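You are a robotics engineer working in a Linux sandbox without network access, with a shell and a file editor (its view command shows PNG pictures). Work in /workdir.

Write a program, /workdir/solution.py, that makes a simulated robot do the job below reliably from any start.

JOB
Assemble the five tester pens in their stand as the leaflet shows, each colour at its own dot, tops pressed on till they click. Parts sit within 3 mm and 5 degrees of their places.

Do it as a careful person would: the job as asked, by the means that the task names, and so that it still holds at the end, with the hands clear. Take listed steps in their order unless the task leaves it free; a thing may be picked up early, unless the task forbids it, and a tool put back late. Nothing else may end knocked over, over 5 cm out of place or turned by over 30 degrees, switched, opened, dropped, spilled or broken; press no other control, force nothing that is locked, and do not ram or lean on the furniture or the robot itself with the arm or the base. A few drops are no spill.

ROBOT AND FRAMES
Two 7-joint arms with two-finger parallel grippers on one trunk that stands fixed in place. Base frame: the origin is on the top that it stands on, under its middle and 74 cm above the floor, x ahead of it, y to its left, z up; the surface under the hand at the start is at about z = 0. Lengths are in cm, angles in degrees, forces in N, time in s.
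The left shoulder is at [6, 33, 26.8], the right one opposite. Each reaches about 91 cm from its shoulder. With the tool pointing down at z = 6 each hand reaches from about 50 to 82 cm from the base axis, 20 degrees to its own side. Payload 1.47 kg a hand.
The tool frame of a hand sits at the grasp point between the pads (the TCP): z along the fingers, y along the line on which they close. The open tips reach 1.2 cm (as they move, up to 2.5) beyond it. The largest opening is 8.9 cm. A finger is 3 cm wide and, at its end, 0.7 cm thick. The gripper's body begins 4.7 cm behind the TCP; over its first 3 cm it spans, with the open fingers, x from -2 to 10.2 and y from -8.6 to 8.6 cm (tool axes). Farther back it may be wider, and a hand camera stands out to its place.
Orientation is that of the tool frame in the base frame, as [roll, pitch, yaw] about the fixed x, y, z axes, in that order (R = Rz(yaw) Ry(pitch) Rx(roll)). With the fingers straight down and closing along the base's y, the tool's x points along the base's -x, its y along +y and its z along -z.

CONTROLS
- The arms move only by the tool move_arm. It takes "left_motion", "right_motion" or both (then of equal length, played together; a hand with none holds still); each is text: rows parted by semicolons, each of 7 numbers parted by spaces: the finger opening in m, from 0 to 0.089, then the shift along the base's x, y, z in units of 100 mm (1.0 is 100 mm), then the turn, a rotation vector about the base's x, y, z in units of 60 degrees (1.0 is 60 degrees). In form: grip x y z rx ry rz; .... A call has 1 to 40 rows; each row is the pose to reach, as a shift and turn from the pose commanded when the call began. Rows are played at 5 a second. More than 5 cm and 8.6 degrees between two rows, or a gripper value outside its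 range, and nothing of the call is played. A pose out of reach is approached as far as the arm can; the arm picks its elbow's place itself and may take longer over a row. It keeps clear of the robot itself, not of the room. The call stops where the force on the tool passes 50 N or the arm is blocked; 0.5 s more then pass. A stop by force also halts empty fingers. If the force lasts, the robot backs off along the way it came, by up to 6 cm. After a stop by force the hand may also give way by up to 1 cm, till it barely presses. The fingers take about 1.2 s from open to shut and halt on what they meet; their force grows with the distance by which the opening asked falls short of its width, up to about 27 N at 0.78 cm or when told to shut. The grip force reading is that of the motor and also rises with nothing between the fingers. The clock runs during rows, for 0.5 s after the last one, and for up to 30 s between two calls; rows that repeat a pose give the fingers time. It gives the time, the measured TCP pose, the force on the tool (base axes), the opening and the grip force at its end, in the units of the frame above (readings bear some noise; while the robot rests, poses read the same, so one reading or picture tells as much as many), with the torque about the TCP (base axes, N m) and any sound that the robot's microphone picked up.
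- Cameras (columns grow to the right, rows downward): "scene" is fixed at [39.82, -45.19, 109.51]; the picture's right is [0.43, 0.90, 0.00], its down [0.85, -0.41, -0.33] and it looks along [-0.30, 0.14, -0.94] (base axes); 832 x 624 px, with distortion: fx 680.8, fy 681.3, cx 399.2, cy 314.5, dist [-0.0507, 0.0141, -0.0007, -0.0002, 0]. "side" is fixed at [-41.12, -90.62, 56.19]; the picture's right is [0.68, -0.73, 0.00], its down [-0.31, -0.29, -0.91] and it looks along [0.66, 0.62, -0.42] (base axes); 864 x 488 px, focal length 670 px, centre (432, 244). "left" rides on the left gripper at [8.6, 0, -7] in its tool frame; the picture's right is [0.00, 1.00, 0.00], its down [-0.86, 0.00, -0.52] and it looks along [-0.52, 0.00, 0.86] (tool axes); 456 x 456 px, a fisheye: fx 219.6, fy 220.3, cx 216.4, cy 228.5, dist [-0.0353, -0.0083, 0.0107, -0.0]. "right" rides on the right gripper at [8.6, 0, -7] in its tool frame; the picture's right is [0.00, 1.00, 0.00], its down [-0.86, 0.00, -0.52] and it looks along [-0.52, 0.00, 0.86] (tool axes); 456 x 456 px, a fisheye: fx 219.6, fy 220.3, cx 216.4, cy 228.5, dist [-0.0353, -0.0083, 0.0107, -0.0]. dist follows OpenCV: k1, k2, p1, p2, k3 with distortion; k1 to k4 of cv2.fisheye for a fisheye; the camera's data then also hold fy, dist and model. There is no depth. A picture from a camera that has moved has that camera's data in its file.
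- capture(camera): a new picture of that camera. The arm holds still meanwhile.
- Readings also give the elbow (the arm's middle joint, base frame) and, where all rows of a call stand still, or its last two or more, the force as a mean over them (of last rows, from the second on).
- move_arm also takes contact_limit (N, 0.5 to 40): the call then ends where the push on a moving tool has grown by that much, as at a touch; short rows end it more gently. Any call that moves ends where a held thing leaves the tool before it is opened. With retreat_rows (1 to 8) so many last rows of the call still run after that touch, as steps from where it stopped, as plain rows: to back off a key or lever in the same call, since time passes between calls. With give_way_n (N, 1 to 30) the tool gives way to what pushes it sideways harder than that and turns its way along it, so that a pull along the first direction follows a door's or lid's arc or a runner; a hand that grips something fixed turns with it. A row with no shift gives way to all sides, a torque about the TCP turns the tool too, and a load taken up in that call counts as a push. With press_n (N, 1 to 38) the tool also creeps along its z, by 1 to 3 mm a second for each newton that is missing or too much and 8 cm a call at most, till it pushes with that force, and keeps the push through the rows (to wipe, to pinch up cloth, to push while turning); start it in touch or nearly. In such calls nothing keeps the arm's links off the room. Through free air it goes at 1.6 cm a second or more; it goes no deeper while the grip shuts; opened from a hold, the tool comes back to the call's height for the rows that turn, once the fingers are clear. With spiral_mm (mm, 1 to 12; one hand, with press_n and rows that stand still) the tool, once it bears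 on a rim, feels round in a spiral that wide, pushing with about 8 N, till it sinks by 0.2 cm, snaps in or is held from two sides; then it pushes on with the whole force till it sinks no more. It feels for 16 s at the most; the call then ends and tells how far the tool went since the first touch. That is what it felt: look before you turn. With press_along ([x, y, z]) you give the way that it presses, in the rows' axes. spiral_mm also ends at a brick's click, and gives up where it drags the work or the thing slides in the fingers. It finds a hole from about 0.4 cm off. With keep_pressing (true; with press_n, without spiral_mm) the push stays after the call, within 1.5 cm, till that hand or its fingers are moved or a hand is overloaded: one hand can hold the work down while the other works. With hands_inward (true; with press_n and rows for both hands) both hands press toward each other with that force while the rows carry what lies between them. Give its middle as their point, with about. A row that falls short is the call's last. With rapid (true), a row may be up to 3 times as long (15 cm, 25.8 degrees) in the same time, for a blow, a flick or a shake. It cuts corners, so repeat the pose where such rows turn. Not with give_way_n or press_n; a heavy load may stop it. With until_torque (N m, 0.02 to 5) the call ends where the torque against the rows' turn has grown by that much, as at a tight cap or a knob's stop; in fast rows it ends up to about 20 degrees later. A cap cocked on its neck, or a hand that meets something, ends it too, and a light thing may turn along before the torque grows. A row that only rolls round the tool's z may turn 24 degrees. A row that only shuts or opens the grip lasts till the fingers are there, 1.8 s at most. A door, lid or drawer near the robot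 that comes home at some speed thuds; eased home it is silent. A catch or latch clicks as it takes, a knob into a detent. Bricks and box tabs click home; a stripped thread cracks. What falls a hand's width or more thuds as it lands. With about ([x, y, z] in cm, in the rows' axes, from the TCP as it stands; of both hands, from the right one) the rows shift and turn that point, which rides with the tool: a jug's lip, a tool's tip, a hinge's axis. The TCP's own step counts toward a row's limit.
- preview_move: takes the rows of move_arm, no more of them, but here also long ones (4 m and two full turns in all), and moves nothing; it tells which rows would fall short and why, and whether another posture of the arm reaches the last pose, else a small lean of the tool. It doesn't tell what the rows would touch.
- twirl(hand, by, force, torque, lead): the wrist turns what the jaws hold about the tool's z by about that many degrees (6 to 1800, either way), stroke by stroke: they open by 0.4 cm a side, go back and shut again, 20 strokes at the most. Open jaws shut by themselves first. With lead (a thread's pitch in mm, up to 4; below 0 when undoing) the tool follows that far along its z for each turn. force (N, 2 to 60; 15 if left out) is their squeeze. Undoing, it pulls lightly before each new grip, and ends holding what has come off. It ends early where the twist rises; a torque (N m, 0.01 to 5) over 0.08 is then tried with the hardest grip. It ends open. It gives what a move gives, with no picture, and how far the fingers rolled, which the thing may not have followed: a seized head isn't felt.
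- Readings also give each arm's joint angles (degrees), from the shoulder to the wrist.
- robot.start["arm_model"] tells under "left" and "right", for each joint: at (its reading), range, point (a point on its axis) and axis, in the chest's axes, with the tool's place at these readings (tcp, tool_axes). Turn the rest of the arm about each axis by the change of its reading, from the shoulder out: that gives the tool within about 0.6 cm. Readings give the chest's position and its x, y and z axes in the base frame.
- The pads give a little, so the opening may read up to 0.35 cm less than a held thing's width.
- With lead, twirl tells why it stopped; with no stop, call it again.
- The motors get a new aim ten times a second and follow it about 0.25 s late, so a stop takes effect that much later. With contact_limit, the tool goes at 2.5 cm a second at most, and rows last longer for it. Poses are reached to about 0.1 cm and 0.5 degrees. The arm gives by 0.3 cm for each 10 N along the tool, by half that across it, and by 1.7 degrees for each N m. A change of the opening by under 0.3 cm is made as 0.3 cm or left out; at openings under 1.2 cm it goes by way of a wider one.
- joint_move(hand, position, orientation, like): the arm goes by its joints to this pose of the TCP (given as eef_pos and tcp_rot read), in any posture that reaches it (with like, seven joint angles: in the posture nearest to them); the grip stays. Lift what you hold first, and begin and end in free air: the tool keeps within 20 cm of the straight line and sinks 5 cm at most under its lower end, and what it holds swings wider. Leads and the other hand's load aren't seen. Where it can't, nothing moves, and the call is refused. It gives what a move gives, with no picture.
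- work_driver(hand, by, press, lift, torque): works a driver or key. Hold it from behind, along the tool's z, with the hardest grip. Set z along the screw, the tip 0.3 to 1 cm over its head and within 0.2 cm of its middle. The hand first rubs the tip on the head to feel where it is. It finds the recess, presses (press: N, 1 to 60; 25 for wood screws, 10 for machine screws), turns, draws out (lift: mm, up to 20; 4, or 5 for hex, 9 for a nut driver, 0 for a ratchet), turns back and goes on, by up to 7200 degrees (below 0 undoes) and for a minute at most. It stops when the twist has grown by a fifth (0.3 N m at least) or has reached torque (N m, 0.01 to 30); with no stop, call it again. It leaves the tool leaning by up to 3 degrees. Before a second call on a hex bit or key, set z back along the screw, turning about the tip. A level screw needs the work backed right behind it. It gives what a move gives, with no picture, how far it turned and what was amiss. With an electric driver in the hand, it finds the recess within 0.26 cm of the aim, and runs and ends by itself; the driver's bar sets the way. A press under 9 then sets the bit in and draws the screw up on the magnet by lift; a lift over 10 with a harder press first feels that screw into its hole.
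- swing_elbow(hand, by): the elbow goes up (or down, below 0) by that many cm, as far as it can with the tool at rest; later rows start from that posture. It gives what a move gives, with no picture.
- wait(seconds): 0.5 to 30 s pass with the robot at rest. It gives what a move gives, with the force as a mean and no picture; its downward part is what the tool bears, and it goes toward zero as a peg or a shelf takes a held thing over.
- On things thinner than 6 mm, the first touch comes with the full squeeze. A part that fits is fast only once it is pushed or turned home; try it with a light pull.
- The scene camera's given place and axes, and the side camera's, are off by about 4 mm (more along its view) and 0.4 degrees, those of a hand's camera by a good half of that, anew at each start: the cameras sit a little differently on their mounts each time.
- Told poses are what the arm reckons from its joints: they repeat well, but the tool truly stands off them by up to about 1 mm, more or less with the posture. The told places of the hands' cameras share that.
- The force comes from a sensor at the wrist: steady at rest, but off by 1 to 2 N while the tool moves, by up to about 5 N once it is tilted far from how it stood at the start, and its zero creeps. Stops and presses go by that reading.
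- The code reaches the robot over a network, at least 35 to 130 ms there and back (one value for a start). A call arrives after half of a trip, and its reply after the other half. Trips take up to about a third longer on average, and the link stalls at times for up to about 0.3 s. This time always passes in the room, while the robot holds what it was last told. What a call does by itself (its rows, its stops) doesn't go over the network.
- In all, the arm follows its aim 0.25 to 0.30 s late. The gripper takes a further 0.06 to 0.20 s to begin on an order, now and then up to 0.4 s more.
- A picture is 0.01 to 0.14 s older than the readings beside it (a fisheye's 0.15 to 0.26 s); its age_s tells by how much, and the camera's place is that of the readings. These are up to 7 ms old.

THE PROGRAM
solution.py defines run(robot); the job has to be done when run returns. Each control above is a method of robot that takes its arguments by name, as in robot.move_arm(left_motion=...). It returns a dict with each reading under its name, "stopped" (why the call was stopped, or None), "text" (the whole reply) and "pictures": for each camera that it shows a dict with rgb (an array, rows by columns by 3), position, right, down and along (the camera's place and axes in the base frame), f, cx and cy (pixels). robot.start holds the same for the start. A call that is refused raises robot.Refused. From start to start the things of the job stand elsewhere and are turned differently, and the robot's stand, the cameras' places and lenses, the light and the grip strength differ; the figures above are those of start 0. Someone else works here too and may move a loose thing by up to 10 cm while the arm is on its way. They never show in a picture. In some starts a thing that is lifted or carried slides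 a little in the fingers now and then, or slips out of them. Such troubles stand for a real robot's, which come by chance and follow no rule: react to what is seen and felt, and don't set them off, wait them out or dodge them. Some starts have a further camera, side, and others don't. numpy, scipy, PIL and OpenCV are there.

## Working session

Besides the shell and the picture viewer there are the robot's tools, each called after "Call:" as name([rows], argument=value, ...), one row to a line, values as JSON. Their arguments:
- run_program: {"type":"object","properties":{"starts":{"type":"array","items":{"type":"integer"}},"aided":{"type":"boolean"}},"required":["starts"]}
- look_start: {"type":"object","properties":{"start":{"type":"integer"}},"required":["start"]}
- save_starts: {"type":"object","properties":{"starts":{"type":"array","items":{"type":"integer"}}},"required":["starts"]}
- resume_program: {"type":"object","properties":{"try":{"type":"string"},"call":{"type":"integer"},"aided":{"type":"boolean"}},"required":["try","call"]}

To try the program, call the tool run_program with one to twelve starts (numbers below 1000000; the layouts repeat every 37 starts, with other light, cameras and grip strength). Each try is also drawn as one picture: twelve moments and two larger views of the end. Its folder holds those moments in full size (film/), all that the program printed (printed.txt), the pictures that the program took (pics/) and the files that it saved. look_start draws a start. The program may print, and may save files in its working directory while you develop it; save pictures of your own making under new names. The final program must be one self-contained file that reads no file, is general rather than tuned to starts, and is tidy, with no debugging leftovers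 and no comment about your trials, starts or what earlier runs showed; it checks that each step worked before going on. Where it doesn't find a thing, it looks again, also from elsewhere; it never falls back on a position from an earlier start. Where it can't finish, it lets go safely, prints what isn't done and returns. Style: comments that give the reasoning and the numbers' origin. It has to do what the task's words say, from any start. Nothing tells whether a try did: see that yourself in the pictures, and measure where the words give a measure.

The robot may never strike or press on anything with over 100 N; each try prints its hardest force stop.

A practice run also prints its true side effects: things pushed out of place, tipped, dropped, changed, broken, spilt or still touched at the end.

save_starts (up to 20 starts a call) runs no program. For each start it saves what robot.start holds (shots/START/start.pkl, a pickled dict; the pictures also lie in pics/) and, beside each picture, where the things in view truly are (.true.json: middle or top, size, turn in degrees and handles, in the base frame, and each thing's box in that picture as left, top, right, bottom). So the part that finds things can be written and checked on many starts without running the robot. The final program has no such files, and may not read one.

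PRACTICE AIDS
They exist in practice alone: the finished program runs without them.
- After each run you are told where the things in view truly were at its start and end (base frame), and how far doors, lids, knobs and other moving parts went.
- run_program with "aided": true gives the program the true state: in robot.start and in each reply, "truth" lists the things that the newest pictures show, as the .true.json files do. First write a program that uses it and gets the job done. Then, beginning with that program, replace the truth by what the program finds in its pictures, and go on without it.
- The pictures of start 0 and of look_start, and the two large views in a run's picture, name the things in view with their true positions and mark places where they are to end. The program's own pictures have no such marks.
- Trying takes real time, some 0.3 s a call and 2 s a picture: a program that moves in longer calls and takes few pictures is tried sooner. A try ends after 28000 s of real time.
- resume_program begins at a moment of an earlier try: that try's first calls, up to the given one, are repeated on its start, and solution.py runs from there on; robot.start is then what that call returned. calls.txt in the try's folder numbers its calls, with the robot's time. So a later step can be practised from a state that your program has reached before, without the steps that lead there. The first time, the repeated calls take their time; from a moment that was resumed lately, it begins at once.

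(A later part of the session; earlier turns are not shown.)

```bash
cd /workdir && cat src/70_bench.py src/90_run.py
```

```text
# ---------------------------------------------------------------- knowing where things are

# Until the kit is found the arms keep high, and within the room that they start in.
UNSEEN_ROOM = [Surroundings(), wall([1, 0, 0], 55), wall([0, 1, 0], 62)]
# Places along the board over which the right and the left hand look.
BOARD_ENDS = (-17, -27, -38), (21, 31)
PARTS = list(itertools.product(SHAPES, COLOURS))


def pen(colour):
    return [(kind, colour) for kind in SHAPES]


class Bench:
    """The kit and the parts as last seen, and the looking that keeps them up to date. Parts go by (kind, colour).
    `unsure` are those to look at closely before reaching for them, `upright` the pens that were stood straight,
    and `doubtful` says that the whole board needs another look."""

    def __init__(self, robot):
        readings = dict(robot.start)
        self.hands = left, right = [Hand(robot, side, readings) for side in ('left', 'right')]
        left.other, right.other = right, left
        self.kit, self.room, self.stand_on_board, self.doubtful = None, UNSEEN_ROOM, None, False
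        self.board_home, self.parts, self.last_seen, self.setbacks = None, {}, {}, collections.Counter()
        self.fitted, self.unsure, self.upright = set(), set(), set()

    def things(self, *but):
        """What stands on the board and the table, without the given parts."""
        return self.kit.walls + [solid for key, part in self.parts.items() if key not in but for solid in part.solids()]

    def unseen_refills(self):
        """Refills stand 11 cm high. While one is not accounted for, each slot that seems empty may hold it."""
        known = [part.centre for part in [*self.parts.values(), *(hand.load for hand in self.hands if hand.held)]
                 if part.kind == 'refill']
        slots = self.kit.slots('refill', None) if len(known) < len(COLOURS) else []
        return [solid for slot in slots if all(np.linalg.norm(slot.centre - centre) > 2 for centre in known)
                for solid in slot.solids()]

    def obstacles(self, *but):
        if not self.kit:
            return self.room
        return self.room + [self.kit.table, self.kit.plate] + self.things(*but) + self.unseen_refills()

    def around(self, part, *but):
        """The obstacles for fingers at this part. What it lies on counts as 0.35 cm lower, as that height is well
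        known and the fingertips have to come close to it."""
        floor = 0 if part.upright else part.centre[2] - part.radius + 0.2
        return [Box(solid.centre - 0.35 * UP, solid.axes, 2 * solid.half)
                if isinstance(solid, Box) and solid.centre[2] + solid.half[2] < floor else solid
                for solid in self.obstacles(*but)]

    def loose_near(self, point, reach):
        return [key for key, part in self.parts.items()
                if self.kit.loose(part) and np.linalg.norm((part.centre - point)[:2]) < reach]

    def go(self, hand, q):
        """One arm works at a time, while the other rests."""
        if not hand.other.parked:
            hand.other.travel(Hand.REST, self.obstacles())
        hand.travel(q, self.obstacles())

    def look_at(self, points, distance, direction=-UP, hands=None, unlike=()):
        """A view of the points along about that direction, if possible with the hand that is at work and with the
        tool turned unlike the given orientations. They show clear of the fingers, above the picture's middle."""
        points, sight = np.atleast_2d(points), tool_axes([-0.3, 0, 0.95], [1, 0, 0])
        swerves = [np.zeros(3)], [0.35 * heading(a) for a in range(0, 360, 90)]
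        for hand, swerve in itertools.product(hands or sorted(self.hands, key=lambda hand: hand.parked), swerves):
            directions = np.repeat(unit(unit(direction) + swerve), 24, 0)
            R = np.array([tool_axes(d, heading(15 * k) + 1e-3 * UP) @ sight.T for k, d in enumerate(directions)])
            eyes = points.mean(0) - distance * directions
            q, cost = hand.postures((eyes - R @ CAMERA_PLACE)[:, None], R, hand.shape() + [0, 0, 0, 1.5],
                                    self.obstacles(), 8)
            hidden = np.array([sum(solid.hides(points, eye).sum() for solid in self.kit.walls) if self.kit else 0
                               for eye in eyes])
            novelty = np.array([min([90] + [angle_between(r, u) for u in unlike]) for r in R])
            cost = cost + np.linalg.norm(q - hand.q, axis=-1) / 150 + (hidden - novelty / 30)[:, None]
            if np.isfinite(cost.min()):
                self.go(hand, q[np.unravel_index(cost.argmin(), cost.shape)])
                return [hand.look()]
        return []

    def look_along(self, places):
        return [view for y in places for view in self.look_at(self.kit.board.at(np.array([-0.5, y, 0])), 24)]

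    def find_kit(self, hand):
        views = []
        for x, y in ((28, -14), (28, 4), (20, -26), (20, 14), (36, -6)):
            views += self.look_at(np.array([x, y, 0]), 44, hands=[hand])
            stand = len(views) > 1 and find_stand(views, [28, -5, BOARD[2] + STAND[2]], 28)
            if stand:
                hand.white = stand_white(views, stand)
                board = find_board([view.retuned(hand.mount, hand.white) for view in views], stand)
                if board:
                    self.kit, self.room = Kit(board, stand, None), room_around(board)
                    return
        raise Trouble('the stand and its board are not to be seen')

    def tune(self, hand):
        """Calibrates the hand's camera on the stand, from above and from both ends with the tool turned each time."""
        views, turns = [], []
        for direction in ([0, 0, -1], [0, 0.6, -1], [0, -0.6, -1], [0, 0, -1], [0.4, 0.3, -1], [-0.4, -0.3, -1]):
            views += self.look_at(self.kit.stand.origin + 0.1 * UP, 20, direction, [hand], turns)
            turns.append(hand.R)
            found = len(views) >= 4 and calibrate(views, self.kit.stand)
            if found:
                hand.mount, self.kit.stand = found
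                hand.white = stand_white(views, self.kit.stand)
                return [view.retuned(hand.mount, hand.white) for view in views]
        raise Trouble('the %s camera could not be calibrated' % hand.side)

    def survey(self):
        self.kit, self.room, self.parts = None, UNSEEN_ROOM, {}
        for hand in self.hands:
            if hand.position[2] < 33:
                hand.shift((33 - hand.position[2]) * UP)
        self.find_kit(self.hands[1])
        above, views, heights = [], [], []
        for hand, end in zip(self.hands[::-1], BOARD_ENDS):
            above += self.tune(hand)
            heights.append(self.kit.stand.origin[2])
            views += self.look_along(end)
        self.kit.board.origin[2] = np.mean(heights) - STAND[2]
        self.kit.order = [COLOURS[k] for k in dot_colours(above, self.kit.stand).argmax(1)]
        support, self.kit = best_board(views + above, self.kit, [self.kit.board])
        if len(set(self.kit.order)) < 5 or support < 200:
            raise Trouble('the kit does not look as the leaflet shows it')
        self.board_home, self.stand_on_board = self.kit.board.origin, self.kit.stand
        self.room = room_around(self.kit.board)
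        self.update(views, PARTS)

    def review(self):
        """Looks over the whole board again. It slides at a push of some 5 N, and takes the stand along."""
        self.find_stand_again()
        views = self.look_along(BOARD_ENDS[1][::-1] + (0,) + BOARD_ENDS[0])
        board, before = self.kit.board, self.stand_on_board
        swing = self.kit.stand.yaw - before.yaw
        origin = self.kit.stand.origin + turn(UP, swing) @ (board.origin - before.origin)
        self.kit = best_board(views, self.kit, [board, Place(origin, board.yaw + swing)])[1]
        self.update(views, [key for key in PARTS if key not in self.fitted])
        self.stand_on_board, self.doubtful = self.kit.stand, False

    def update(self, views, keys, least=FOUND):
        """Looks for these parts where they were, then in their slots, then anywhere in view. The best matches
        claim their places first, and an unsure part claims none; only a sure match may lie across parts of other
        colours. A part is forgotten when its place shows bare."""
        aside = self.unsure.union(keys) - self.fitted
        solids, found = self.things(*aside), []
        claims = [part for key, part in self.parts.items() if key not in aside]

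        def fits(guesses):
            return [settle(views, part, self.kit, solids) for part in guesses
                    if (likeness(views, part, solids) or 0) > 0.15]

        for key in keys:
            before = self.parts.get(key)
            if not views or before and likeness(views, before, solids) is None:
                continue
            if before:
                self.last_seen[key] = self.parts.pop(key).centre
            own = fits([before] if before else [])
            for guess in (lambda: self.kit.slots(*key), lambda: lying_guesses(views, *key, self.kit)):
                if not any(score > (SURELY_FOUND if self.kit.loose(part) else FOUND) for score, part in own):
                    own += fits(guess())
            found += own
        for score, part in sorted(found, key=lambda match: -match[0]):
            spine = part.at(np.linspace(0.2, 0.8, 7) * part.length)
            taken = [solid for other in claims if score < SURELY_FOUND or other.colour == part.colour
                     for solid in other.solids()]
            free = clearance(taken + ([] if part.upright else self.kit.walls), spine, 0) > 0
            if score > least and free and part.key not in self.parts:
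                self.parts[part.key] = part
                claims.append(part)
                self.room[0].admit(part.centre)
                if part.kind == 'top' and self.kit.loose(part):
                    self.unsure.add(part.key)

    def search(self, key):
        """Looks where the part was last and then all along the board and the table before it, from above and from
        both sides. Short of a sure match, the best one of all views is taken. A part that was lost right over its
        own opening may have dropped into that; as a barrel or a top is checked there later, that is tried first."""
        if self.find_stand_again():
            raise Trouble('the stand has moved')
        board, views = self.kit.board, []
        near = self.last_seen.get(key, board.at(np.array(KEPT[key[0]][0]))) * [1, 1, 0]
        for lean, rows in ((0, (0, -14)), (0.5, (0,)), (-0.4, (0,))):
            spots = [board.at(np.array([x, y, 0])) for x in rows for y in range(-42, 43, 14)]
            for spot in sorted([near] + spots, key=lambda spot: np.linalg.norm(spot - near)):
                views += self.look_at(spot + 6 * lean * board.axes[:, 0], 26, lean * board.axes[:, 0] - UP)
                self.update(views[-1:], [key], SURELY_FOUND)
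                if key in self.parts:
                    return
        over_opening = np.hypot(*(near - self.kit.hole(key[1]))[:2]) < 1
        self.update(views, [key], SURELY_FOUND if over_opening and key[0] != 'refill' else FOUND)
        if key in self.parts:
            return
        if over_opening:
            self.parts[key] = self.kit.fitted(*key)
            self.fitted.add(key)
        else:
            # The board may be placed wrong. A whole search takes minutes, so it counts as three setbacks.
            self.doubtful = True
            self.setbacks[key] += 2
        raise Trouble('the %s %s is not to be seen' % key[::-1])

    def inspect(self, key):
        """Makes sure of a part's place, and after a setback also of how high it lies. Which way round a top lies
        shows reliably only from about 18 cm."""
        for _ in range(3):
            if key not in self.parts:
                self.search(key)
            part = self.parts[key]
            spine = part.at(np.array([0.1, 0.5, 0.9]) * part.length)
            distance, direction = (24, 0.4 * self.kit.board.axes[:, 1] - UP) if part.upright else (18, -UP)
            self.update(self.look_at(spine, distance, direction), [key])
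            seen = self.parts.get(key)
            if seen and seen.upright == part.upright and np.linalg.norm(seen.centre - part.centre) < 3:
                if self.setbacks[key] >= 1 and not seen.upright:
                    self.inspect_height(key)
                self.unsure.discard(key)
                return
        raise Trouble('the %s does not show plainly' % part.name)

    def inspect_height(self, key):
        part = self.parts[key]
        spine, aside = part.at(np.array([0.1, 0.5, 0.9]) * part.length), unit(np.cross(UP, part.axis))
        views = self.look_at(spine, 20, 0.5 * aside - UP) + self.look_at(spine, 20, -0.5 * aside - UP)
        if len(views) == 2:
            self.parts[key] = propped(views, part, self.things(key))

    def glance(self, hand, part):
        """The part's exact place as seen from just above it, where the arm's own errors cancel out; None if the
        picture says that it is gone. A thin or standing part scores low from so near."""
        views, solids = [hand.look()], self.things(part.key)
        seen = fit_part(views, part, solids, (0.12, 0.12, 0, 0, 0, 0) if part.upright else (0.2, 0.2, 0, 0, 0, 3))
        score = likeness(views, seen, solids)
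        if score is None:
            return part
        there = score > (0.18 if part.upright or part.kind == 'refill' else 0.42)
        return seen if there and np.linalg.norm(seen.centre - part.centre) < 0.6 else None

    def pen_views(self):
        """Views of the pens from the dots' side and from both ends. Each is set right by the stand that it shows,
        which takes out the arm's own errors."""
        views, known = [], self.kit.stand
        for direction in ([0.7, 0, -1], [0.2, -0.45, -1], [0.2, 0.45, -1]):
            for view in self.look_at(known.origin + 5 * UP, 21, known.axes @ direction):
                stand = self.stand_in(view)
                if self.unmoved(stand):
                    swing = known.axes @ stand.axes.T
                    view.place, view.axes = known.origin + swing @ (view.place - stand.origin), swing @ view.axes
                    views.append(view)
        return views

    def off_seat(self, key, views):
        """How far a fitted part shows off its seat, or None where it doesn't show there."""
        seat, solids = self.kit.fitted(*key), self.things(*pen(key[1]))
        fits = [fit_part(views, seat.placed(seat.tip + rise * UP, UP), solids, (0.3, 0.3, 0.3, 0, 0, 0))
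                for rise in (0, 1.2, 2.4)]
        scores = [likeness(views, fit, solids) or 0 for fit in fits]
        return fits[np.argmax(scores)].tip - seat.tip if max(scores) > 0.4 else None

    def stand_in(self, view):
        solids = self.things()[1:] + [solid for hand in self.hands if hand.held for solid in hand.load.solids()]
        return locate_stand(view, self.kit, self.kit.stand, solids)

    def unmoved(self, stand):
        """Places found by one arm differ by up to 0.25 cm from posture to posture."""
        return stand and np.linalg.norm(stand.at(HOLES) - self.kit.stand.at(HOLES), axis=1).max() < 0.35

    def find_stand_again(self, hands=None):
        """Whether the stand has moved. Its place stays as it is if a view bears it out, else is the mean of three."""
        before, found = self.kit.stand, []
        for direction in ([0.3, 0, -1], [0.3, 0.5, -1], [0.3, -0.5, -1], [0, 0, -1], [0, 0.5, -1], [0, -0.5, -1]):
            for view in self.look_at(before.origin + 0.1 * UP, 26, before.axes @ direction, hands):
                stand = self.stand_in(view) or locate_stand(view, self.kit, find_stand([view], before.origin, 12), ())
                if self.unmoved(stand):
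                    return False
                found += [stand] if stand else []
            if len(found) == 3:
                break
        if not found:
            raise Trouble('the stand is not to be seen')
        self.kit.stand = Place(np.mean([stand.origin for stand in found], 0),
                               bearing(sum(stand.axes[:, 0] for stand in found)))
        self.parts.update({key: self.kit.fitted(*key) for key in self.fitted})
        self.doubtful, self.upright = True, set()
        return True
def run(robot):
    job = Job(robot)
    for stage in (job.work, job.leave):
        try:
            stage()
        except Exception as trouble:  # Whatever went wrong, the hands still have to let go and draw back.
            print('Stopped:', trouble)
    missing = ['%s %s' % key[::-1] for key in PARTS if key not in job.confirmed]
    print('Not known to sit right: ' + ', '.join(missing) if missing else 'All five pens are assembled.')
```

```bash
cd /workdir && cat src/85_job.py
```

```text
# ---------------------------------------------------------------- the job

# Where to feel next for an opening that was missed, in steps along the pads (x) and across them (y). The pads centre
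# a part across themselves, so most of the doubt lies along them.
PROBES = ((0, 0), (1, 0), (-1, 0), (0.5, 0.85), (-0.5, -0.85), (-0.5, 0.85), (0.5, -0.85), (2, 0), (-2, 0),
          (1.5, 0.85), (-1.5, -0.85), (-1.5, 0.85), (1.5, -0.85), (0, 1.7), (0, -1.7), (3, 0), (-3, 0))
PROBE_STEP = {'barrel': 0.5, 'refill': 0.4, 'top': 0.28}
# Where the fingertips close on a pen without and with its top: the height over the stand, and its width there.
# That is 0.9 cm down from the edge; any deeper, the thick part of a finger would meet a leaning neighbour.
UPPER_END = {'barrel': (6.5, 1.16), 'top': (8.5, 1.3)}
# A part counts as proud from about half the height by which it can stick: a barrel 2.4 cm, a top 0.8 cm.
PROUD = {'barrel': 1.2, 'top': 0.45}
# A part is given up after so many failed steps, or after so many looks that found it sitting wrong.
PATIENCE, CHECKS = 8, 5


class Job(Handling):
    def __init__(self, robot):
        super().__init__(robot)
        self.clicked, self.confirmed, self.checks = set(), set(), collections.Counter()

    def feel(self, hand, rim, depth, step):
        """Lowers the held part from over the rim. Gives how deep its tip got and whether it touched anything."""
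        hand.aim(hand.held.tip, rim + 0.6 * UP)
        reply = hand.shift(-(depth + 0.6) * UP, step=step, contact_limit=2.5)
        self.check_grip(hand)
        return rim[2] - hand.load.tip[2], bool(reply['stopped'])

    def press(self, hand, key, forces):
        """Presses down with rising force until the part clicks home. A top takes about 14 N."""
        for force in forces:
            if 'snap' not in hand.heard:
                hand.shift(np.zeros(3), rest=8, press_n=force, press_along=[0, 0, -1])
        if 'snap' in hand.heard:
            self.clicked.add(key)
        # This takes the load off the arm, which has also given way sideways under it.
        hand.shift(0.6 * UP)

    def insert(self, hand):
        """Feels for the opening and takes the held part into it."""
        kind, colour = key = hand.held.key
        across = unit(hand.R[:, 1] * [1, 1, 0])
        steps = PROBE_STEP[kind] * np.array([np.cross(UP, across), across])
        for probe in PROBES:
            rim = self.kit.hole(colour) + RIM[kind] * UP + probe @ steps
            if kind == 'barrel':
                if self.feel(hand, rim, DEPTH[kind], 0.4)[0] > 0.9:
                    return
            elif kind == 'refill':
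                # Beside the barrel the refill would come down on the stand, 7.4 cm below the rim.
                if self.feel(hand, rim, DEPTH[kind], 0.4)[0] > 8:
                    return
            else:
                depth, touched = self.feel(hand, rim, DEPTH[kind] + 0.6, 0.1)
                if touched and depth > 0.35:
                    self.press(hand, key, (15, 19))
                    # A top that slides between the pads is pushed home later. One that bears the force without
                    # a click is askew, or beside a leaning barrel with its shoulder on the rim.
                    if key in self.clicked or rim[2] - hand.load.tip[2] > depth + 0.2:
                        return
                    break
            hand.shift((rim[2] + 0.6 - hand.load.tip[2]) * UP, step=1.5)
        self.upright.discard(colour)
        raise Trouble('the %s found no way in' % hand.held.name)

    def carry(self, hand, width):
        """Brings the held part over its place, and gives the tool's pose for it at full depth."""
        return self.visit(easiest(self.fittings(hand, hand.held, width)), 'stand with the ' + hand.held.name)[1]

    def fit(self, key, bound):
        """Takes the part and puts it in its place, unless no hold leads there at an effort below the bound."""
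        kind, part = key[0], self.parts[key]
        option = self.plan(part, square_holds(part), self.on_to_stand, bound)
        if not option:
            return False
        hand, width = option.hand, option.hold.width
        self.take(option)
        goal = self.carry(hand, width)
        if not self.unmoved(self.stand_in(hand.look())):
            self.find_stand_again([hand])
            goal = self.carry(hand, width)
        hand.reach(goal.position + (DEPTH[kind] + 0.6) * UP, goal.R, contact_limit=6)
        self.insert(hand)
        if kind == 'barrel':
            # Its shoulder catches on the hole's edge while it is gripped; it slides home between loosened pads.
            hand.set_opening(width + 0.3)
        self.let_go(hand, self.kit.fitted(*key), width + 0.8, 7)
        self.fitted.add(key)
        self.unsure.discard(key)
        if kind == 'refill':
            # It hardly shows through the barrel; the depth that it was felt to reach has to do.
            self.confirmed.add(key)
        elif kind == 'top' and key not in self.clicked:
            self.confirm(key)
        return True

    def confirm(self, key):
        """Looks whether all fitted parts of this one's kind sit right. One that stands proud or hasn't clicked is
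        pushed home. A pen is stood straight if its top seems off by half of the 0.3 cm allowed; a little more is
        put down to the camera each time that this has been done. Little shows of a barrel in its hole, so where
        the pictures don't tell, the fingers feel for it."""
        keys = [other for other in PARTS if other[0] == key[0] and other in self.fitted]
        self.checks.update(set(keys) - self.confirmed)
        views, top = self.pen_views(), key[0] == 'top'
        if len(views) < 2:
            self.find_stand_again()
            raise Trouble('the pens do not show plainly')
        self.confirmed.difference_update(keys)
        for key, offset in [(key, self.off_seat(key, views)) for key in keys]:
            proud = offset is not None and (offset[2] > PROUD[key[0]] or top and key not in self.clicked)
            askew = offset is None or top and (proud or np.hypot(*offset[:2]) > 0.11 + 0.04 * self.checks[key])
            if proud:
                self.push_home(key)
            if askew:
                self.straighten(key)
            if not (askew if top else proud):
                self.confirmed.add(key)
        return True

    def from_above(self, colour, height, sides, opening):
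        """Brings a hand over a pen, for its fingertips to come straight down to that height over the stand."""
        position = self.kit.hole(colour) + (height + finger_reach(opening)) * UP
        holds = [Hold(None, position, tool_axes(-UP, side), opening, opening, 0) for side in sides]
        return self.visit(easiest(self.options(self.hands, holds, 5, self.obstacles(*pen(colour)))), colour + ' pen')

    def push_home(self, key):
        """Presses a part into its seat with the shut fingertips, for when it stuck or slid between the pads."""
        kind, colour = key
        hand, hold = self.from_above(colour, SEAT[kind] + SHAPES[kind][-1][1] + 2.5, heading(np.arange(4) * 90), 0)
        hand.heard = ''
        self.lower(hand, hold)
        if hand.shift(-2.8 * UP, step=0.2, contact_limit=2.5)['stopped']:
            self.press(hand, key, (16, 22) if kind == 'top' else (5,))
        hand.shift(5 * UP)

    def straighten(self, key):
        """A barrel may lean by 5 degrees in its hole, 0.8 cm at the rim, and is too clear to see which way.
        Closing the fingers on its rim or its top, across the row and then along it, stands it up."""
        kind, colour = key
        height, width = UPPER_END[kind]
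        for side in self.kit.stand.axes.T[1::-1]:
            hand, hold = self.from_above(colour, height, (side, -side), width + 2.1)
            self.lower(hand, hold, short=0.55)
            hand.set_opening(width - 0.4)
            found = hand.width > width - 0.25
            hand.set_opening(width + 1)
            hand.shift(5 * UP)
            if not found:
                if not self.find_stand_again():
                    for record in (self.fitted, self.confirmed, self.clicked):
                        record.discard(key)
                    del self.parts[key]
                    self.last_seen.pop(key, None)
                raise Trouble('the fingers missed the %s %s' % key[::-1])
        self.upright.add(colour)
        return True

    def recover(self):
        """Gets the hands clear and empty. What a hand holds goes back where it was or else to a free spot; for a top
        that lay, perhaps propped on something, the free spot is better."""
        for hand in self.hands:
            if hand.position[2] < 20:
                hand.shift(min(20 - hand.position[2], HOVER) * UP, contact_limit=8)
            lay = hand.held and hand.held.kind == 'top' and not self.taken.part.upright
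            for release in ((self.lay_down, self.put_back) if lay else (self.put_back, self.lay_down)) * 2:
                try:
                    self.check_grip(hand)
                    if hand.held:
                        release(hand)
                except Trouble as trouble:
                    print('Setback:', trouble)

    def pending(self):
        """The parts to fit, or else to check, next: all barrels, then all refills, then all tops, as the leaflet
        has it. The row is filled from its right end, where the barrels' holds leave the least choice."""
        colours = self.kit.order[::-1]
        for kind in SHAPES:
            keys = [(kind, colour) for colour in colours]
            unchecked = self.fitted - self.confirmed if kind in UPPER_END else ()
            todo = ([key for key in keys if key not in self.fitted and self.setbacks[key] < PATIENCE]
                    or [key for key in keys if key in unchecked and self.checks[key] < CHECKS])
            if todo:
                return sorted(todo, key=lambda key: int(self.setbacks[key]))
            colours = [key[1] for key in keys if key in self.fitted]
        return []

    def steps(self, todo):
        """What could be done next, in order of preference. Parts that can be taken as they lie go first, which
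        makes room for the rest."""
        if todo[0] in self.fitted:
            yield self.confirm, todo[0]
        if self.doubtful:
            yield lambda key: self.review() or True, todo[0]
        for key in sorted(todo[::-1], key=lambda key: int(self.setbacks[key])):
            if key[0] != 'barrel' and key[1] not in self.upright:
                yield lambda key: self.straighten(('barrel', key[1])), key
        for key in todo:
            if key in self.unsure or key not in self.parts:
                yield lambda key: self.inspect(key) or True, key
        sure_fit, any_fit, sure_move, any_move = (functools.partial(step, bound=bound)
                                                  for step in (self.fit, self.move_out) for bound in (9, 30))
        pad_sweep, edge_sweep = (functools.partial(self.sweep, poses=poses) for poses in (pad_pushes, edge_pushes))
        near, far = (functools.partial(self.slide_board, within=cm, pushes=n) for cm, n in ((15, 1), (24, 3)))
        # Tops lie about at the start, and other parts after a mishap; only these stand to gain from being moved first.
        # Each part makes its pen taller, so it waits while another one lies at the foot of that pen.
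        awkward = [key for key in todo if key not in self.laid_out
                   and (key[0] == 'top' or self.setbacks[key] >= 1 and not self.parts[key].upright)]
        ready = [key for key in todo if set(todo).intersection(self.loose_near(self.kit.hole(key[1]), 7)) <= {key}]
        # A top that stands on its white end has to lie before it can be taken, and any push lays it over.
        upended = [key for key in todo if self.parts[key].upended]
        for step, keys in ((pad_sweep, upended), (edge_sweep, upended),
                           (any_fit, [key for key in ready if key not in awkward]), (sure_fit, ready),
                           (sure_move, awkward), (near, awkward), (pad_sweep, awkward), (any_fit, ready),
                           (any_move, awkward), (edge_sweep, awkward), (far, awkward),
                           (any_fit, todo), (any_move, todo), (far, todo)):
            yield from ((step, key) for key in keys)

    def advance(self, todo):
        for step, key in self.steps(todo):
            self.aimed, self.prospects = [], {}
            try:
                if step(key):
                    self.setbacks[key] += 0.25 * (key not in self.fitted and bool(self.aimed))
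                    return
            except Trouble as trouble:
                print('Setback:', trouble)
                self.setbacks[key] += 1
                self.shunned += self.aimed
                self.unsure.add(key)
                self.laid_out.discard(key)
                self.recover()
                return
        self.setbacks.update(todo * 2)
        self.unsure.update(todo)

    def work(self):
        for _ in range(3):
            try:
                self.survey()
            except Trouble as trouble:
                print('Setback:', trouble)
            else:
                while self.pending():
                    self.advance(self.pending())
                return

    def leave(self):
        """Opens the fingers low over the table if a part could not be set down, and draws both arms back."""
        for hand in self.hands:
            if hand.held:
                hand.shift(-min(hand.position[2], 24) * UP, step=0.7, contact_limit=2.5)
                self.let_go(hand, hand.load, hand.width + 1, HOVER)
            if not hand.parked:
                hand.travel(Hand.REST, self.obstacles())
```

```bash
cd /workdir && cat src/80_handling.py; cat build.sh res.sh up.py ed.py
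```

```text
# ---------------------------------------------------------------- reaching, taking and moving parts

HOVER = 8.0
# How far each part's tip is taken past its rim: a barrel until its shoulder meets the hole's edge, a refill until
# the fingers are 0.5 cm over the barrel, a top by the length of its spigot.
DEPTH = {'barrel': 1.8, 'refill': 8.6, 'top': 0.8}
# The cost of a place from which a part can't be fitted. Some chance is added, so that it doesn't come to lie at
# the same one over and over.
NO_PROSPECT = 25


class Option(collections.namedtuple('Option', 'cost hand hold q')):
    """A hand's posture above a hold."""

    @property
    def effort(self):
        """The cost with the way there, and with the other arm's way to its rest."""
        return self.cost + np.linalg.norm(self.q - self.hand.q) / 150 + 1.5 * (not self.hand.other.parked)


def easiest(options):
    return min(options, key=lambda option: option.effort, default=None)


class Handling(Bench):
    """`aimed` are the holds gone to in the present step, and `shunned` those of steps that failed. `prospects` keeps
    for the present step what it would cost to fit a part from each place that it might be laid at."""

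    def __init__(self, robot):
        super().__init__(robot)
        self.aimed, self.shunned, self.prospects, self.taken = [], [], {}, None
        self.laid_out, self.slides = set(), 0

    def options(self, hands, holds, rise, solids, way=None):
        """The postures from which a hand can come down by `rise` to one of the holds, and go on along the way."""
        found, shifts = [], [rise * UP, np.zeros(3)] + ([] if way is None else [way])
        for hand in hands if holds else ():
            positions, R = np.array([hold.position + shifts for hold in holds]), np.array([hold.R for hold in holds])
            q, cost = hand.postures(positions, R, PALM_BALLS, solids, seeds=np.clip(200 // len(holds), 8, 40))
            cost += [[hold.cost + 1.5 * sum(map(hold.resembles, self.shunned))] for hold in holds]
            found += [Option(cost[i, j], hand, holds[i], q[i, j]) for i, j in zip(*np.nonzero(np.isfinite(cost)))]
        return found

    def visit(self, option, what):
        """Brings the option's hand above its hold."""
        if option is None:
            raise Trouble('no hand gets to the ' + what)
        _, hand, hold, q = option
        self.aimed.append(hold)
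        if not hand.held:
            hand.set_opening(hold.opening)
        self.go(hand, q)
        self.check_grip(hand)
        return hand, hold

    def fittings(self, hand, held, width):
        """The options for bringing the held part to full depth in its place."""
        kind, colour = held.key
        solids = self.obstacles(held.key, *self.fitted.intersection(pen(colour)))
        holds = standing_holds(held, self.kit.hole(colour) + (RIM[kind] - DEPTH[kind]) * UP, width)
        return self.options([hand], clear_holds(holds, solids), DEPTH[kind] + 5, solids)

    def placing(self, hand, held, R, width):
        """The best option for laying the held part on a free spot, or None. It may end a little off, so spots away
        from walls are better, and what counts most is that it can be taken for fitting as it then lies."""
        handiest, best = [], None
        for spot in self.kit.spots():
            holds = lying_holds(held, R, self.kit, spot, width)
            if holds and set(self.loose_near(spot, held.length + 2)) <= {held.key}:
                solids = self.around(holds[0].part, held.key)
                narrow = max(0, 5 - clearance(self.kit.walls, (spot + UP)[None], 0))
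                options = [option._replace(cost=option.cost + narrow)
                           for option in self.options([hand], clear_holds(holds, solids), HOVER, solids)]
                handiest += filter(None, (easiest(o for o in options if o.hold is hold) for hold in holds))
        for option in sorted(handiest, key=lambda option: option.effort):
            # A prospect of 4 is good enough to stop looking.
            if best and option.effort + 4 > best.effort:
                break
            part, place = option.hold.part, option.hold.style
            if place not in self.prospects:
                then = self.plan(part, square_holds(part), self.on_to_stand)
                self.prospects[place] = then.cost if then else NO_PROSPECT + hand.random.uniform(0, 4)
            best = easiest(filter(None, (best, option._replace(cost=option.cost + self.prospects[place]))))
        return best

    def on_to_stand(self, starts):
        """Adds to options that hold a part alike what it costs to go on and fit it."""
        hand, hold, q = starts[0].hand, starts[0].hold, np.array([start.q for start in starts])
        onward = np.min([np.full(len(q), np.inf)] + [end.cost + np.linalg.norm(q - end.q, axis=1) / 150
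                                                     for end in self.fittings(hand, hold.held, hold.width)], 0)
        return [start._replace(cost=start.cost + more) for start, more in zip(starts, onward)]

    def on_to_spot(self, starts):
        """The easiest of the options if its part can be laid down, and dearer if that leads no further."""
        start = easiest(starts)
        end = self.placing(start.hand, start.hold.held, start.hold.R, start.hold.width)
        return [start._replace(cost=start.cost + 12 * (end.cost > NO_PROSPECT))] if end else []

    def plan(self, part, holds, onward, bound=np.inf):
        """The best option for taking the part and going onward with it at an effort below the bound, or None."""
        solids, best = self.around(part, part.key), None
        hands = sorted(self.hands, key=lambda hand: hand.parked)
        for hand, group in itertools.product(hands, by_style(clear_holds(holds, solids))):
            bound = best.effort if best else bound
            if Option(group[0].cost, hand, None, hand.q).effort < bound:
                starts = [start for start in self.options([hand], group[:24], HOVER, solids) if start.effort < bound]
                best = easiest(start for start in starts and onward(starts) if start.effort < bound) or best
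        return best

    def lower(self, hand, hold, short=0.25):
        """Comes down to within `short` of the hold, the last 2 cm slowly and ready to stop at a touch."""
        hand.reach(hold.position + 2 * UP, hold.R, contact_limit=6)
        hand.aim(np.zeros(3), hold.position + 2 * UP)
        hand.shift(hold.position - hand.position, step=0.4, contact_limit=4)
        if hand.position[2] > hold.position[2] + short:
            raise Trouble('the fingers met something on their way down')

    def take(self, option, loosely=False):
        """Takes and lifts the option's part. It is looked at once more first, as it may have been moved meanwhile;
        after two setbacks it has been inspected from elsewhere, and that counts for more."""
        hand, hold = self.visit(option, option.hold.part.name)
        part = self.glance(hand, hold.part) or self.setbacks[hold.part.key] >= 2 and hold.part
        if not part:
            raise Trouble('the %s is not where it was' % hold.part.name)
        self.taken = hold = hold.following(part)
        self.unsure.update(set(self.loose_near(part.centre, 5)) if part.kind == 'top' else ())
        self.lower(hand, hold)
        if part.kind == 'refill' and not part.upright:
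            # It is so thin that the fingertips have to touch what it lies on.
            hand.shift(-0.2 * UP, step=0.05, contact_limit=1.5)
        held = part.in_tool(hand.position, hand.R)
        # The full squeeze comes at 0.78 cm under the part's width.
        hand.set_opening(0 if loosely else max(hold.width - 0.9, 0))
        least, most = (0.3, part.length + 0.4) if loosely else (hold.width - 0.35, hold.width + 0.3)
        if not least < hand.width < most:
            width = hand.width
            hand.set_opening(hold.opening)
            raise Trouble('the fingers closed to %.1f cm on the %s' % (width, part.name))
        hand.grip, hand.heard = (0.55 if loosely else hand.width), ''
        del self.parts[part.key]
        # A move ends early if the part turns between the pads.
        lifted = hand.position + HOVER * UP
        for _ in range(3):
            if not hand.shift(lifted - hand.position)['stopped']:
                break
        hand.held = hold.gripped(held, hand.width)
        self.check_grip(hand)

    def check_grip(self, hand):
        if hand.held and hand.width < hand.grip - 0.25:
            part, hand.held = hand.load, None
            self.last_seen[part.key] = part.centre
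            self.unsure.update(self.loose_near(part.centre, 8))
            raise Trouble('the %s slipped from the fingers' % part.name)

    def let_go(self, hand, part, opening, rise):
        hand.set_opening(opening)
        hand.held, self.parts[part.key] = None, part
        hand.shift(rise * UP)

    def set_down(self, option):
        """Lowers the held part to the option's hold until it touches, and leaves it there."""
        hand, hold = self.visit(option, 'place for the part that it holds')
        hand.reach(hold.position + 5 * UP, hold.R, contact_limit=6)
        hand.aim(np.zeros(3), hold.position + 5 * UP)
        hand.shift(hold.position - 0.1 * UP - hand.position, step=0.3, contact_limit=2.5)
        self.unsure.add(hold.part.key)
        self.let_go(hand, hold.part, max(hold.opening, hand.width + 0.6), HOVER)

    def put_back(self, hand):
        self.set_down(easiest(self.options([hand], [self.taken], HOVER, self.around(self.taken.part))))

    def lay_down(self, hand):
        self.set_down(self.placing(hand, hand.held, self.taken.R, hand.width))

    def move_out(self, key, bound):
        """Lifts a lying part out of a corner and lays it where it can be taken properly."""
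        part = self.parts[key]
        option = not part.upright and self.plan(part, loose_holds(part), self.on_to_spot, bound)
        if option:
            self.take(option, loosely=True)
            self.lay_down(option.hand)
            self.laid_out.add(key)
        return bool(option)

    def pushes(self, holds, way, solids, staying):
        """The options for these pushes: clear of all solids at first, and of those `staying` along the way."""
        holds = clear_holds(clear_holds(holds, solids), staying, np.outer((0.33, 0.67, 1), way))
        return self.options(self.hands, [group[0] for group in by_style(holds)], HOVER, solids, way)

    def push(self, option, way, force):
        """Gives how far the hand got."""
        hand, hold = self.visit(option, 'place to push at')
        self.lower(hand, hold)
        hand.shift(way, step=0.3, contact_limit=force)
        gone = (hand.position - hold.position) @ unit(way)
        # Arm and fingers have given way by about 0.05 cm for each newton, and have to come free before they rise.
        hand.shift(-(0.1 + 0.05 * force) * unit(way))
        hand.reach(hand.position + HOVER * UP, hand.R, contact_limit=8)
        return gone

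    def sweep(self, key, poses):
        """Pushes parts that lie too close to each other and to the walls toward a place with room for the fingers,
        1 cm beyond one's ends and 2.8 cm to its sides. It goes 6 cm at a time, since they turn and roll on the way."""
        keys, steps, ways = self.loose_near(self.parts[key].centre, 7), np.arange(2, 24, 0.5), {}
        parts = [self.parts[key] for key in keys]
        # Beside the pens and the robot it is the palm that needs room, 1.7 and 3 cm more than the fingers.
        pens = self.kit.stand.box(-STAND[2] * UP, STAND + [3.4, -2, 0])
        for last, direction in itertools.product(parts, heading(self.kit.board.yaw + np.arange(4) * 90)):
            ahead = [part for part in parts if (part.centre - last.centre) @ direction > -0.5
                     and abs(np.cross(part.centre - last.centre, direction)[2]) < 2.8]
            cores = np.array([part.at(np.linspace(1.8, part.length - 1.8, 4)) for part in ahead])
            cores = cores + np.multiply.outer(steps, direction)[:, None, None]
            room = clearance(self.kit.walls + FEET, cores, 0)
            blocked = (room < [part.radius - 0.25 for part in ahead]).any(1)
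            room = np.min([room, clearance([pens], cores, 0), clearance(MAST + FEET, cores, 3)], 0)
            cost = 0.15 * steps + 4 * np.maximum(0, 2.8 - room.max(1)) + 99 * np.cumsum(blocked)
            if cost.min() < 6:
                way = direction * (min(steps[cost.argmin()], 6) + GOOD_GAP)
                point = last.centre - direction * (max(last.radius, *last.outline() @ -direction) + GOOD_GAP)
                option = easiest(self.pushes(poses(point, way, last.radius - FLOOR_GAP), way, self.around(last),
                                             self.around(last, *(part.key for part in ahead))))
                if option:
                    ways[option.effort + 3 * cost.min()] = option, way, ahead
        if not ways:
            return False
        option, way, ahead = ways[min(ways)]
        self.unsure.update(keys)
        gone = self.push(option, way, 4)
        for part in ahead:
            self.parts[part.key] = part.placed(part.tip + unit(way) * max(gone - GOOD_GAP, 0), part.axis)
        if gone < 1.5:
            raise Trouble('the parts jammed')
        return True

    def slide_board(self, key, within, pushes):
        """Close to its own feet the robot can hardly bring its hands down. A part on the board within so many cm
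        of one is brought out by pushing the board away at the refills' block, unless that has been done so often.
        The board may end 5 cm out of place, so each push is kept short enough to leave it within 4.5 cm."""
        centre, block = self.parts[key].centre, self.kit.wood[1]
        outward = min(((centre - foot.centre) * [1, 1, 0] for foot in FEET), key=np.linalg.norm)
        if self.slides >= pushes or np.linalg.norm(outward) > within or self.kit.plate.distance(centre) > 1:
            return False
        staying = [self.kit.holder] + self.room + [solid for key in self.fitted for solid in self.parts[key].solids()]
        moved = self.kit.board.origin - self.board_home
        for direction in sorted(heading(self.kit.board.yaw + np.array([0, 90, -90])), key=lambda d: -d @ outward)[:2]:
            far = np.sqrt(max(4.5 ** 2 - np.cross(moved, direction)[2] ** 2, 0)) - moved @ direction
            way = direction * (min(far, 4) + 0.6)
            point = block.centre + (block.half[2] - 0.8) * UP
            point -= direction * (np.abs(direction @ block.axes) @ block.half + 0.6)
            option = far > 1 and easiest(self.pushes(pad_pushes(point, way, 0.8), way, self.obstacles(), staying))
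            if option:
                self.doubtful, self.slides = True, self.slides + 1
                self.push(option, way, 15)
                return True
        return False
#!/bin/bash
# usage: build.sh [extra files...]
cd /workdir
python3 - "$@" <<'P'
import glob,sys
parts=[open(f).read().strip('\n') for f in sorted(glob.glob('src/*.py'))+sys.argv[1:]]
open('solution.py','w').write('\n\n\n'.join(parts)+'\n')
P
#!/bin/bash
# res.sh run tag : build a program that resumes from a dumped state
cat > exp.py <<P
def run(robot):
    j=restore(robot,'/workdir/runs/$1/state_$2.pkl')
    def f():
        while j.pending(): j.advance(j.pending())
    finish(f)
P
./build.sh dbg.py exp.py
python3 -c "import pickle;print(pickle.load(open('/workdir/runs/$1/state_$2.pkl','rb'))['n'])"
RNG=np.random.default_rng()
def mirror(p): return p and p.placed(p.at(p.length),-p.axis)
SQUARE['top',False]=((45,2.7,.55,0),(50,2.6,.55,0),(40,2.8,.55,0))
_g=Job.glance;Job.glance=lambda j,h,p:mirror(_g(j,h,mirror(p)))
def stand_up(j,key,spot,flip):
    p=j.parts[key]
    def ends(hand,held,width):
        so=j.around(j.kit.lying(*key,spot,0),key);return j.options([hand],clear_holds(standing_holds(held,spot,width),so),HOVER,so)
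    o=j.plan(p,square_holds(p),lambda st:st if ends(st[0].hand,st[0].hold.held,st[0].hold.width) else [],20)
    if not o: return False
    j.take(o);j.set_down(easiest(ends(o.hand,o.hand.held,o.hold.width)))
    return True
def setup(j):
    j.survey();k=j.kit;done=[]
    spots=[k.board.at(np.array([x,y,0.])) for x,y in ((-13,-6),(-13,6),(-13,-24),(-6.3,-4),(-6.3,8),(-13,22),(-11,-42),(0,-42),(-13,14))]
    spots=[s for s in spots if clearance(FEET+MAST,s[None],0)>6]
    for s in spots: s[2]=k.floor(s)
    RNG.shuffle(spots)
    for _ in range(3):
      for c in COLOURS:
        key=('top',c)
        if key in done: continue
        try:
            if j.parts[key].upright: continue
            j.inspect(key);j.prospects={};j.parts[key]=mirror(j.parts[key])
            for i in range(min(3,len(spots))):
                if stand_up(j,key,spots[i],True): spots.pop(i);done.append(key);break
            else:
                j.move_out(key,12)
        except Trouble as t: print('setup',t);j.recover()
    return done
def run(robot):
    global SPY,JOB
    SPY=Spy(robot);hooks();j=JOB=Job(SPY)
    def f():
        done=setup(j);dump(j,'up')
        for key in done:
            p=j.parts[key];y=j.kit.board.axes[:,1];x=j.kit.board.axes[:,0];CUR[0]=('test',)+key
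            for off,dist,d in ((0,18,-UP),(0,24,.4*y-UP),(5*y,26,-UP),(3*x,26,.5*x-UP)):
                j.look_at(p.centre+off,dist,d)
            t=SPY.truth.get(p.name);print(SPY.n,p.name,t and (t['centre'],t['tilt']))
    finish(f)
def sub(f,a,b,n=1):
    s=open(f).read(); assert s.count(a)>=1,(f,a); open(f,'w').write(s.replace(a,b) if n==0 else s.replace(a,b,n))
def between(f,a,b,new):
    s=open(f).read(); i=s.index(a); j=s.index(b,i) if b else len(s); open(f,'w').write(s[:i]+new+s[j:])
```

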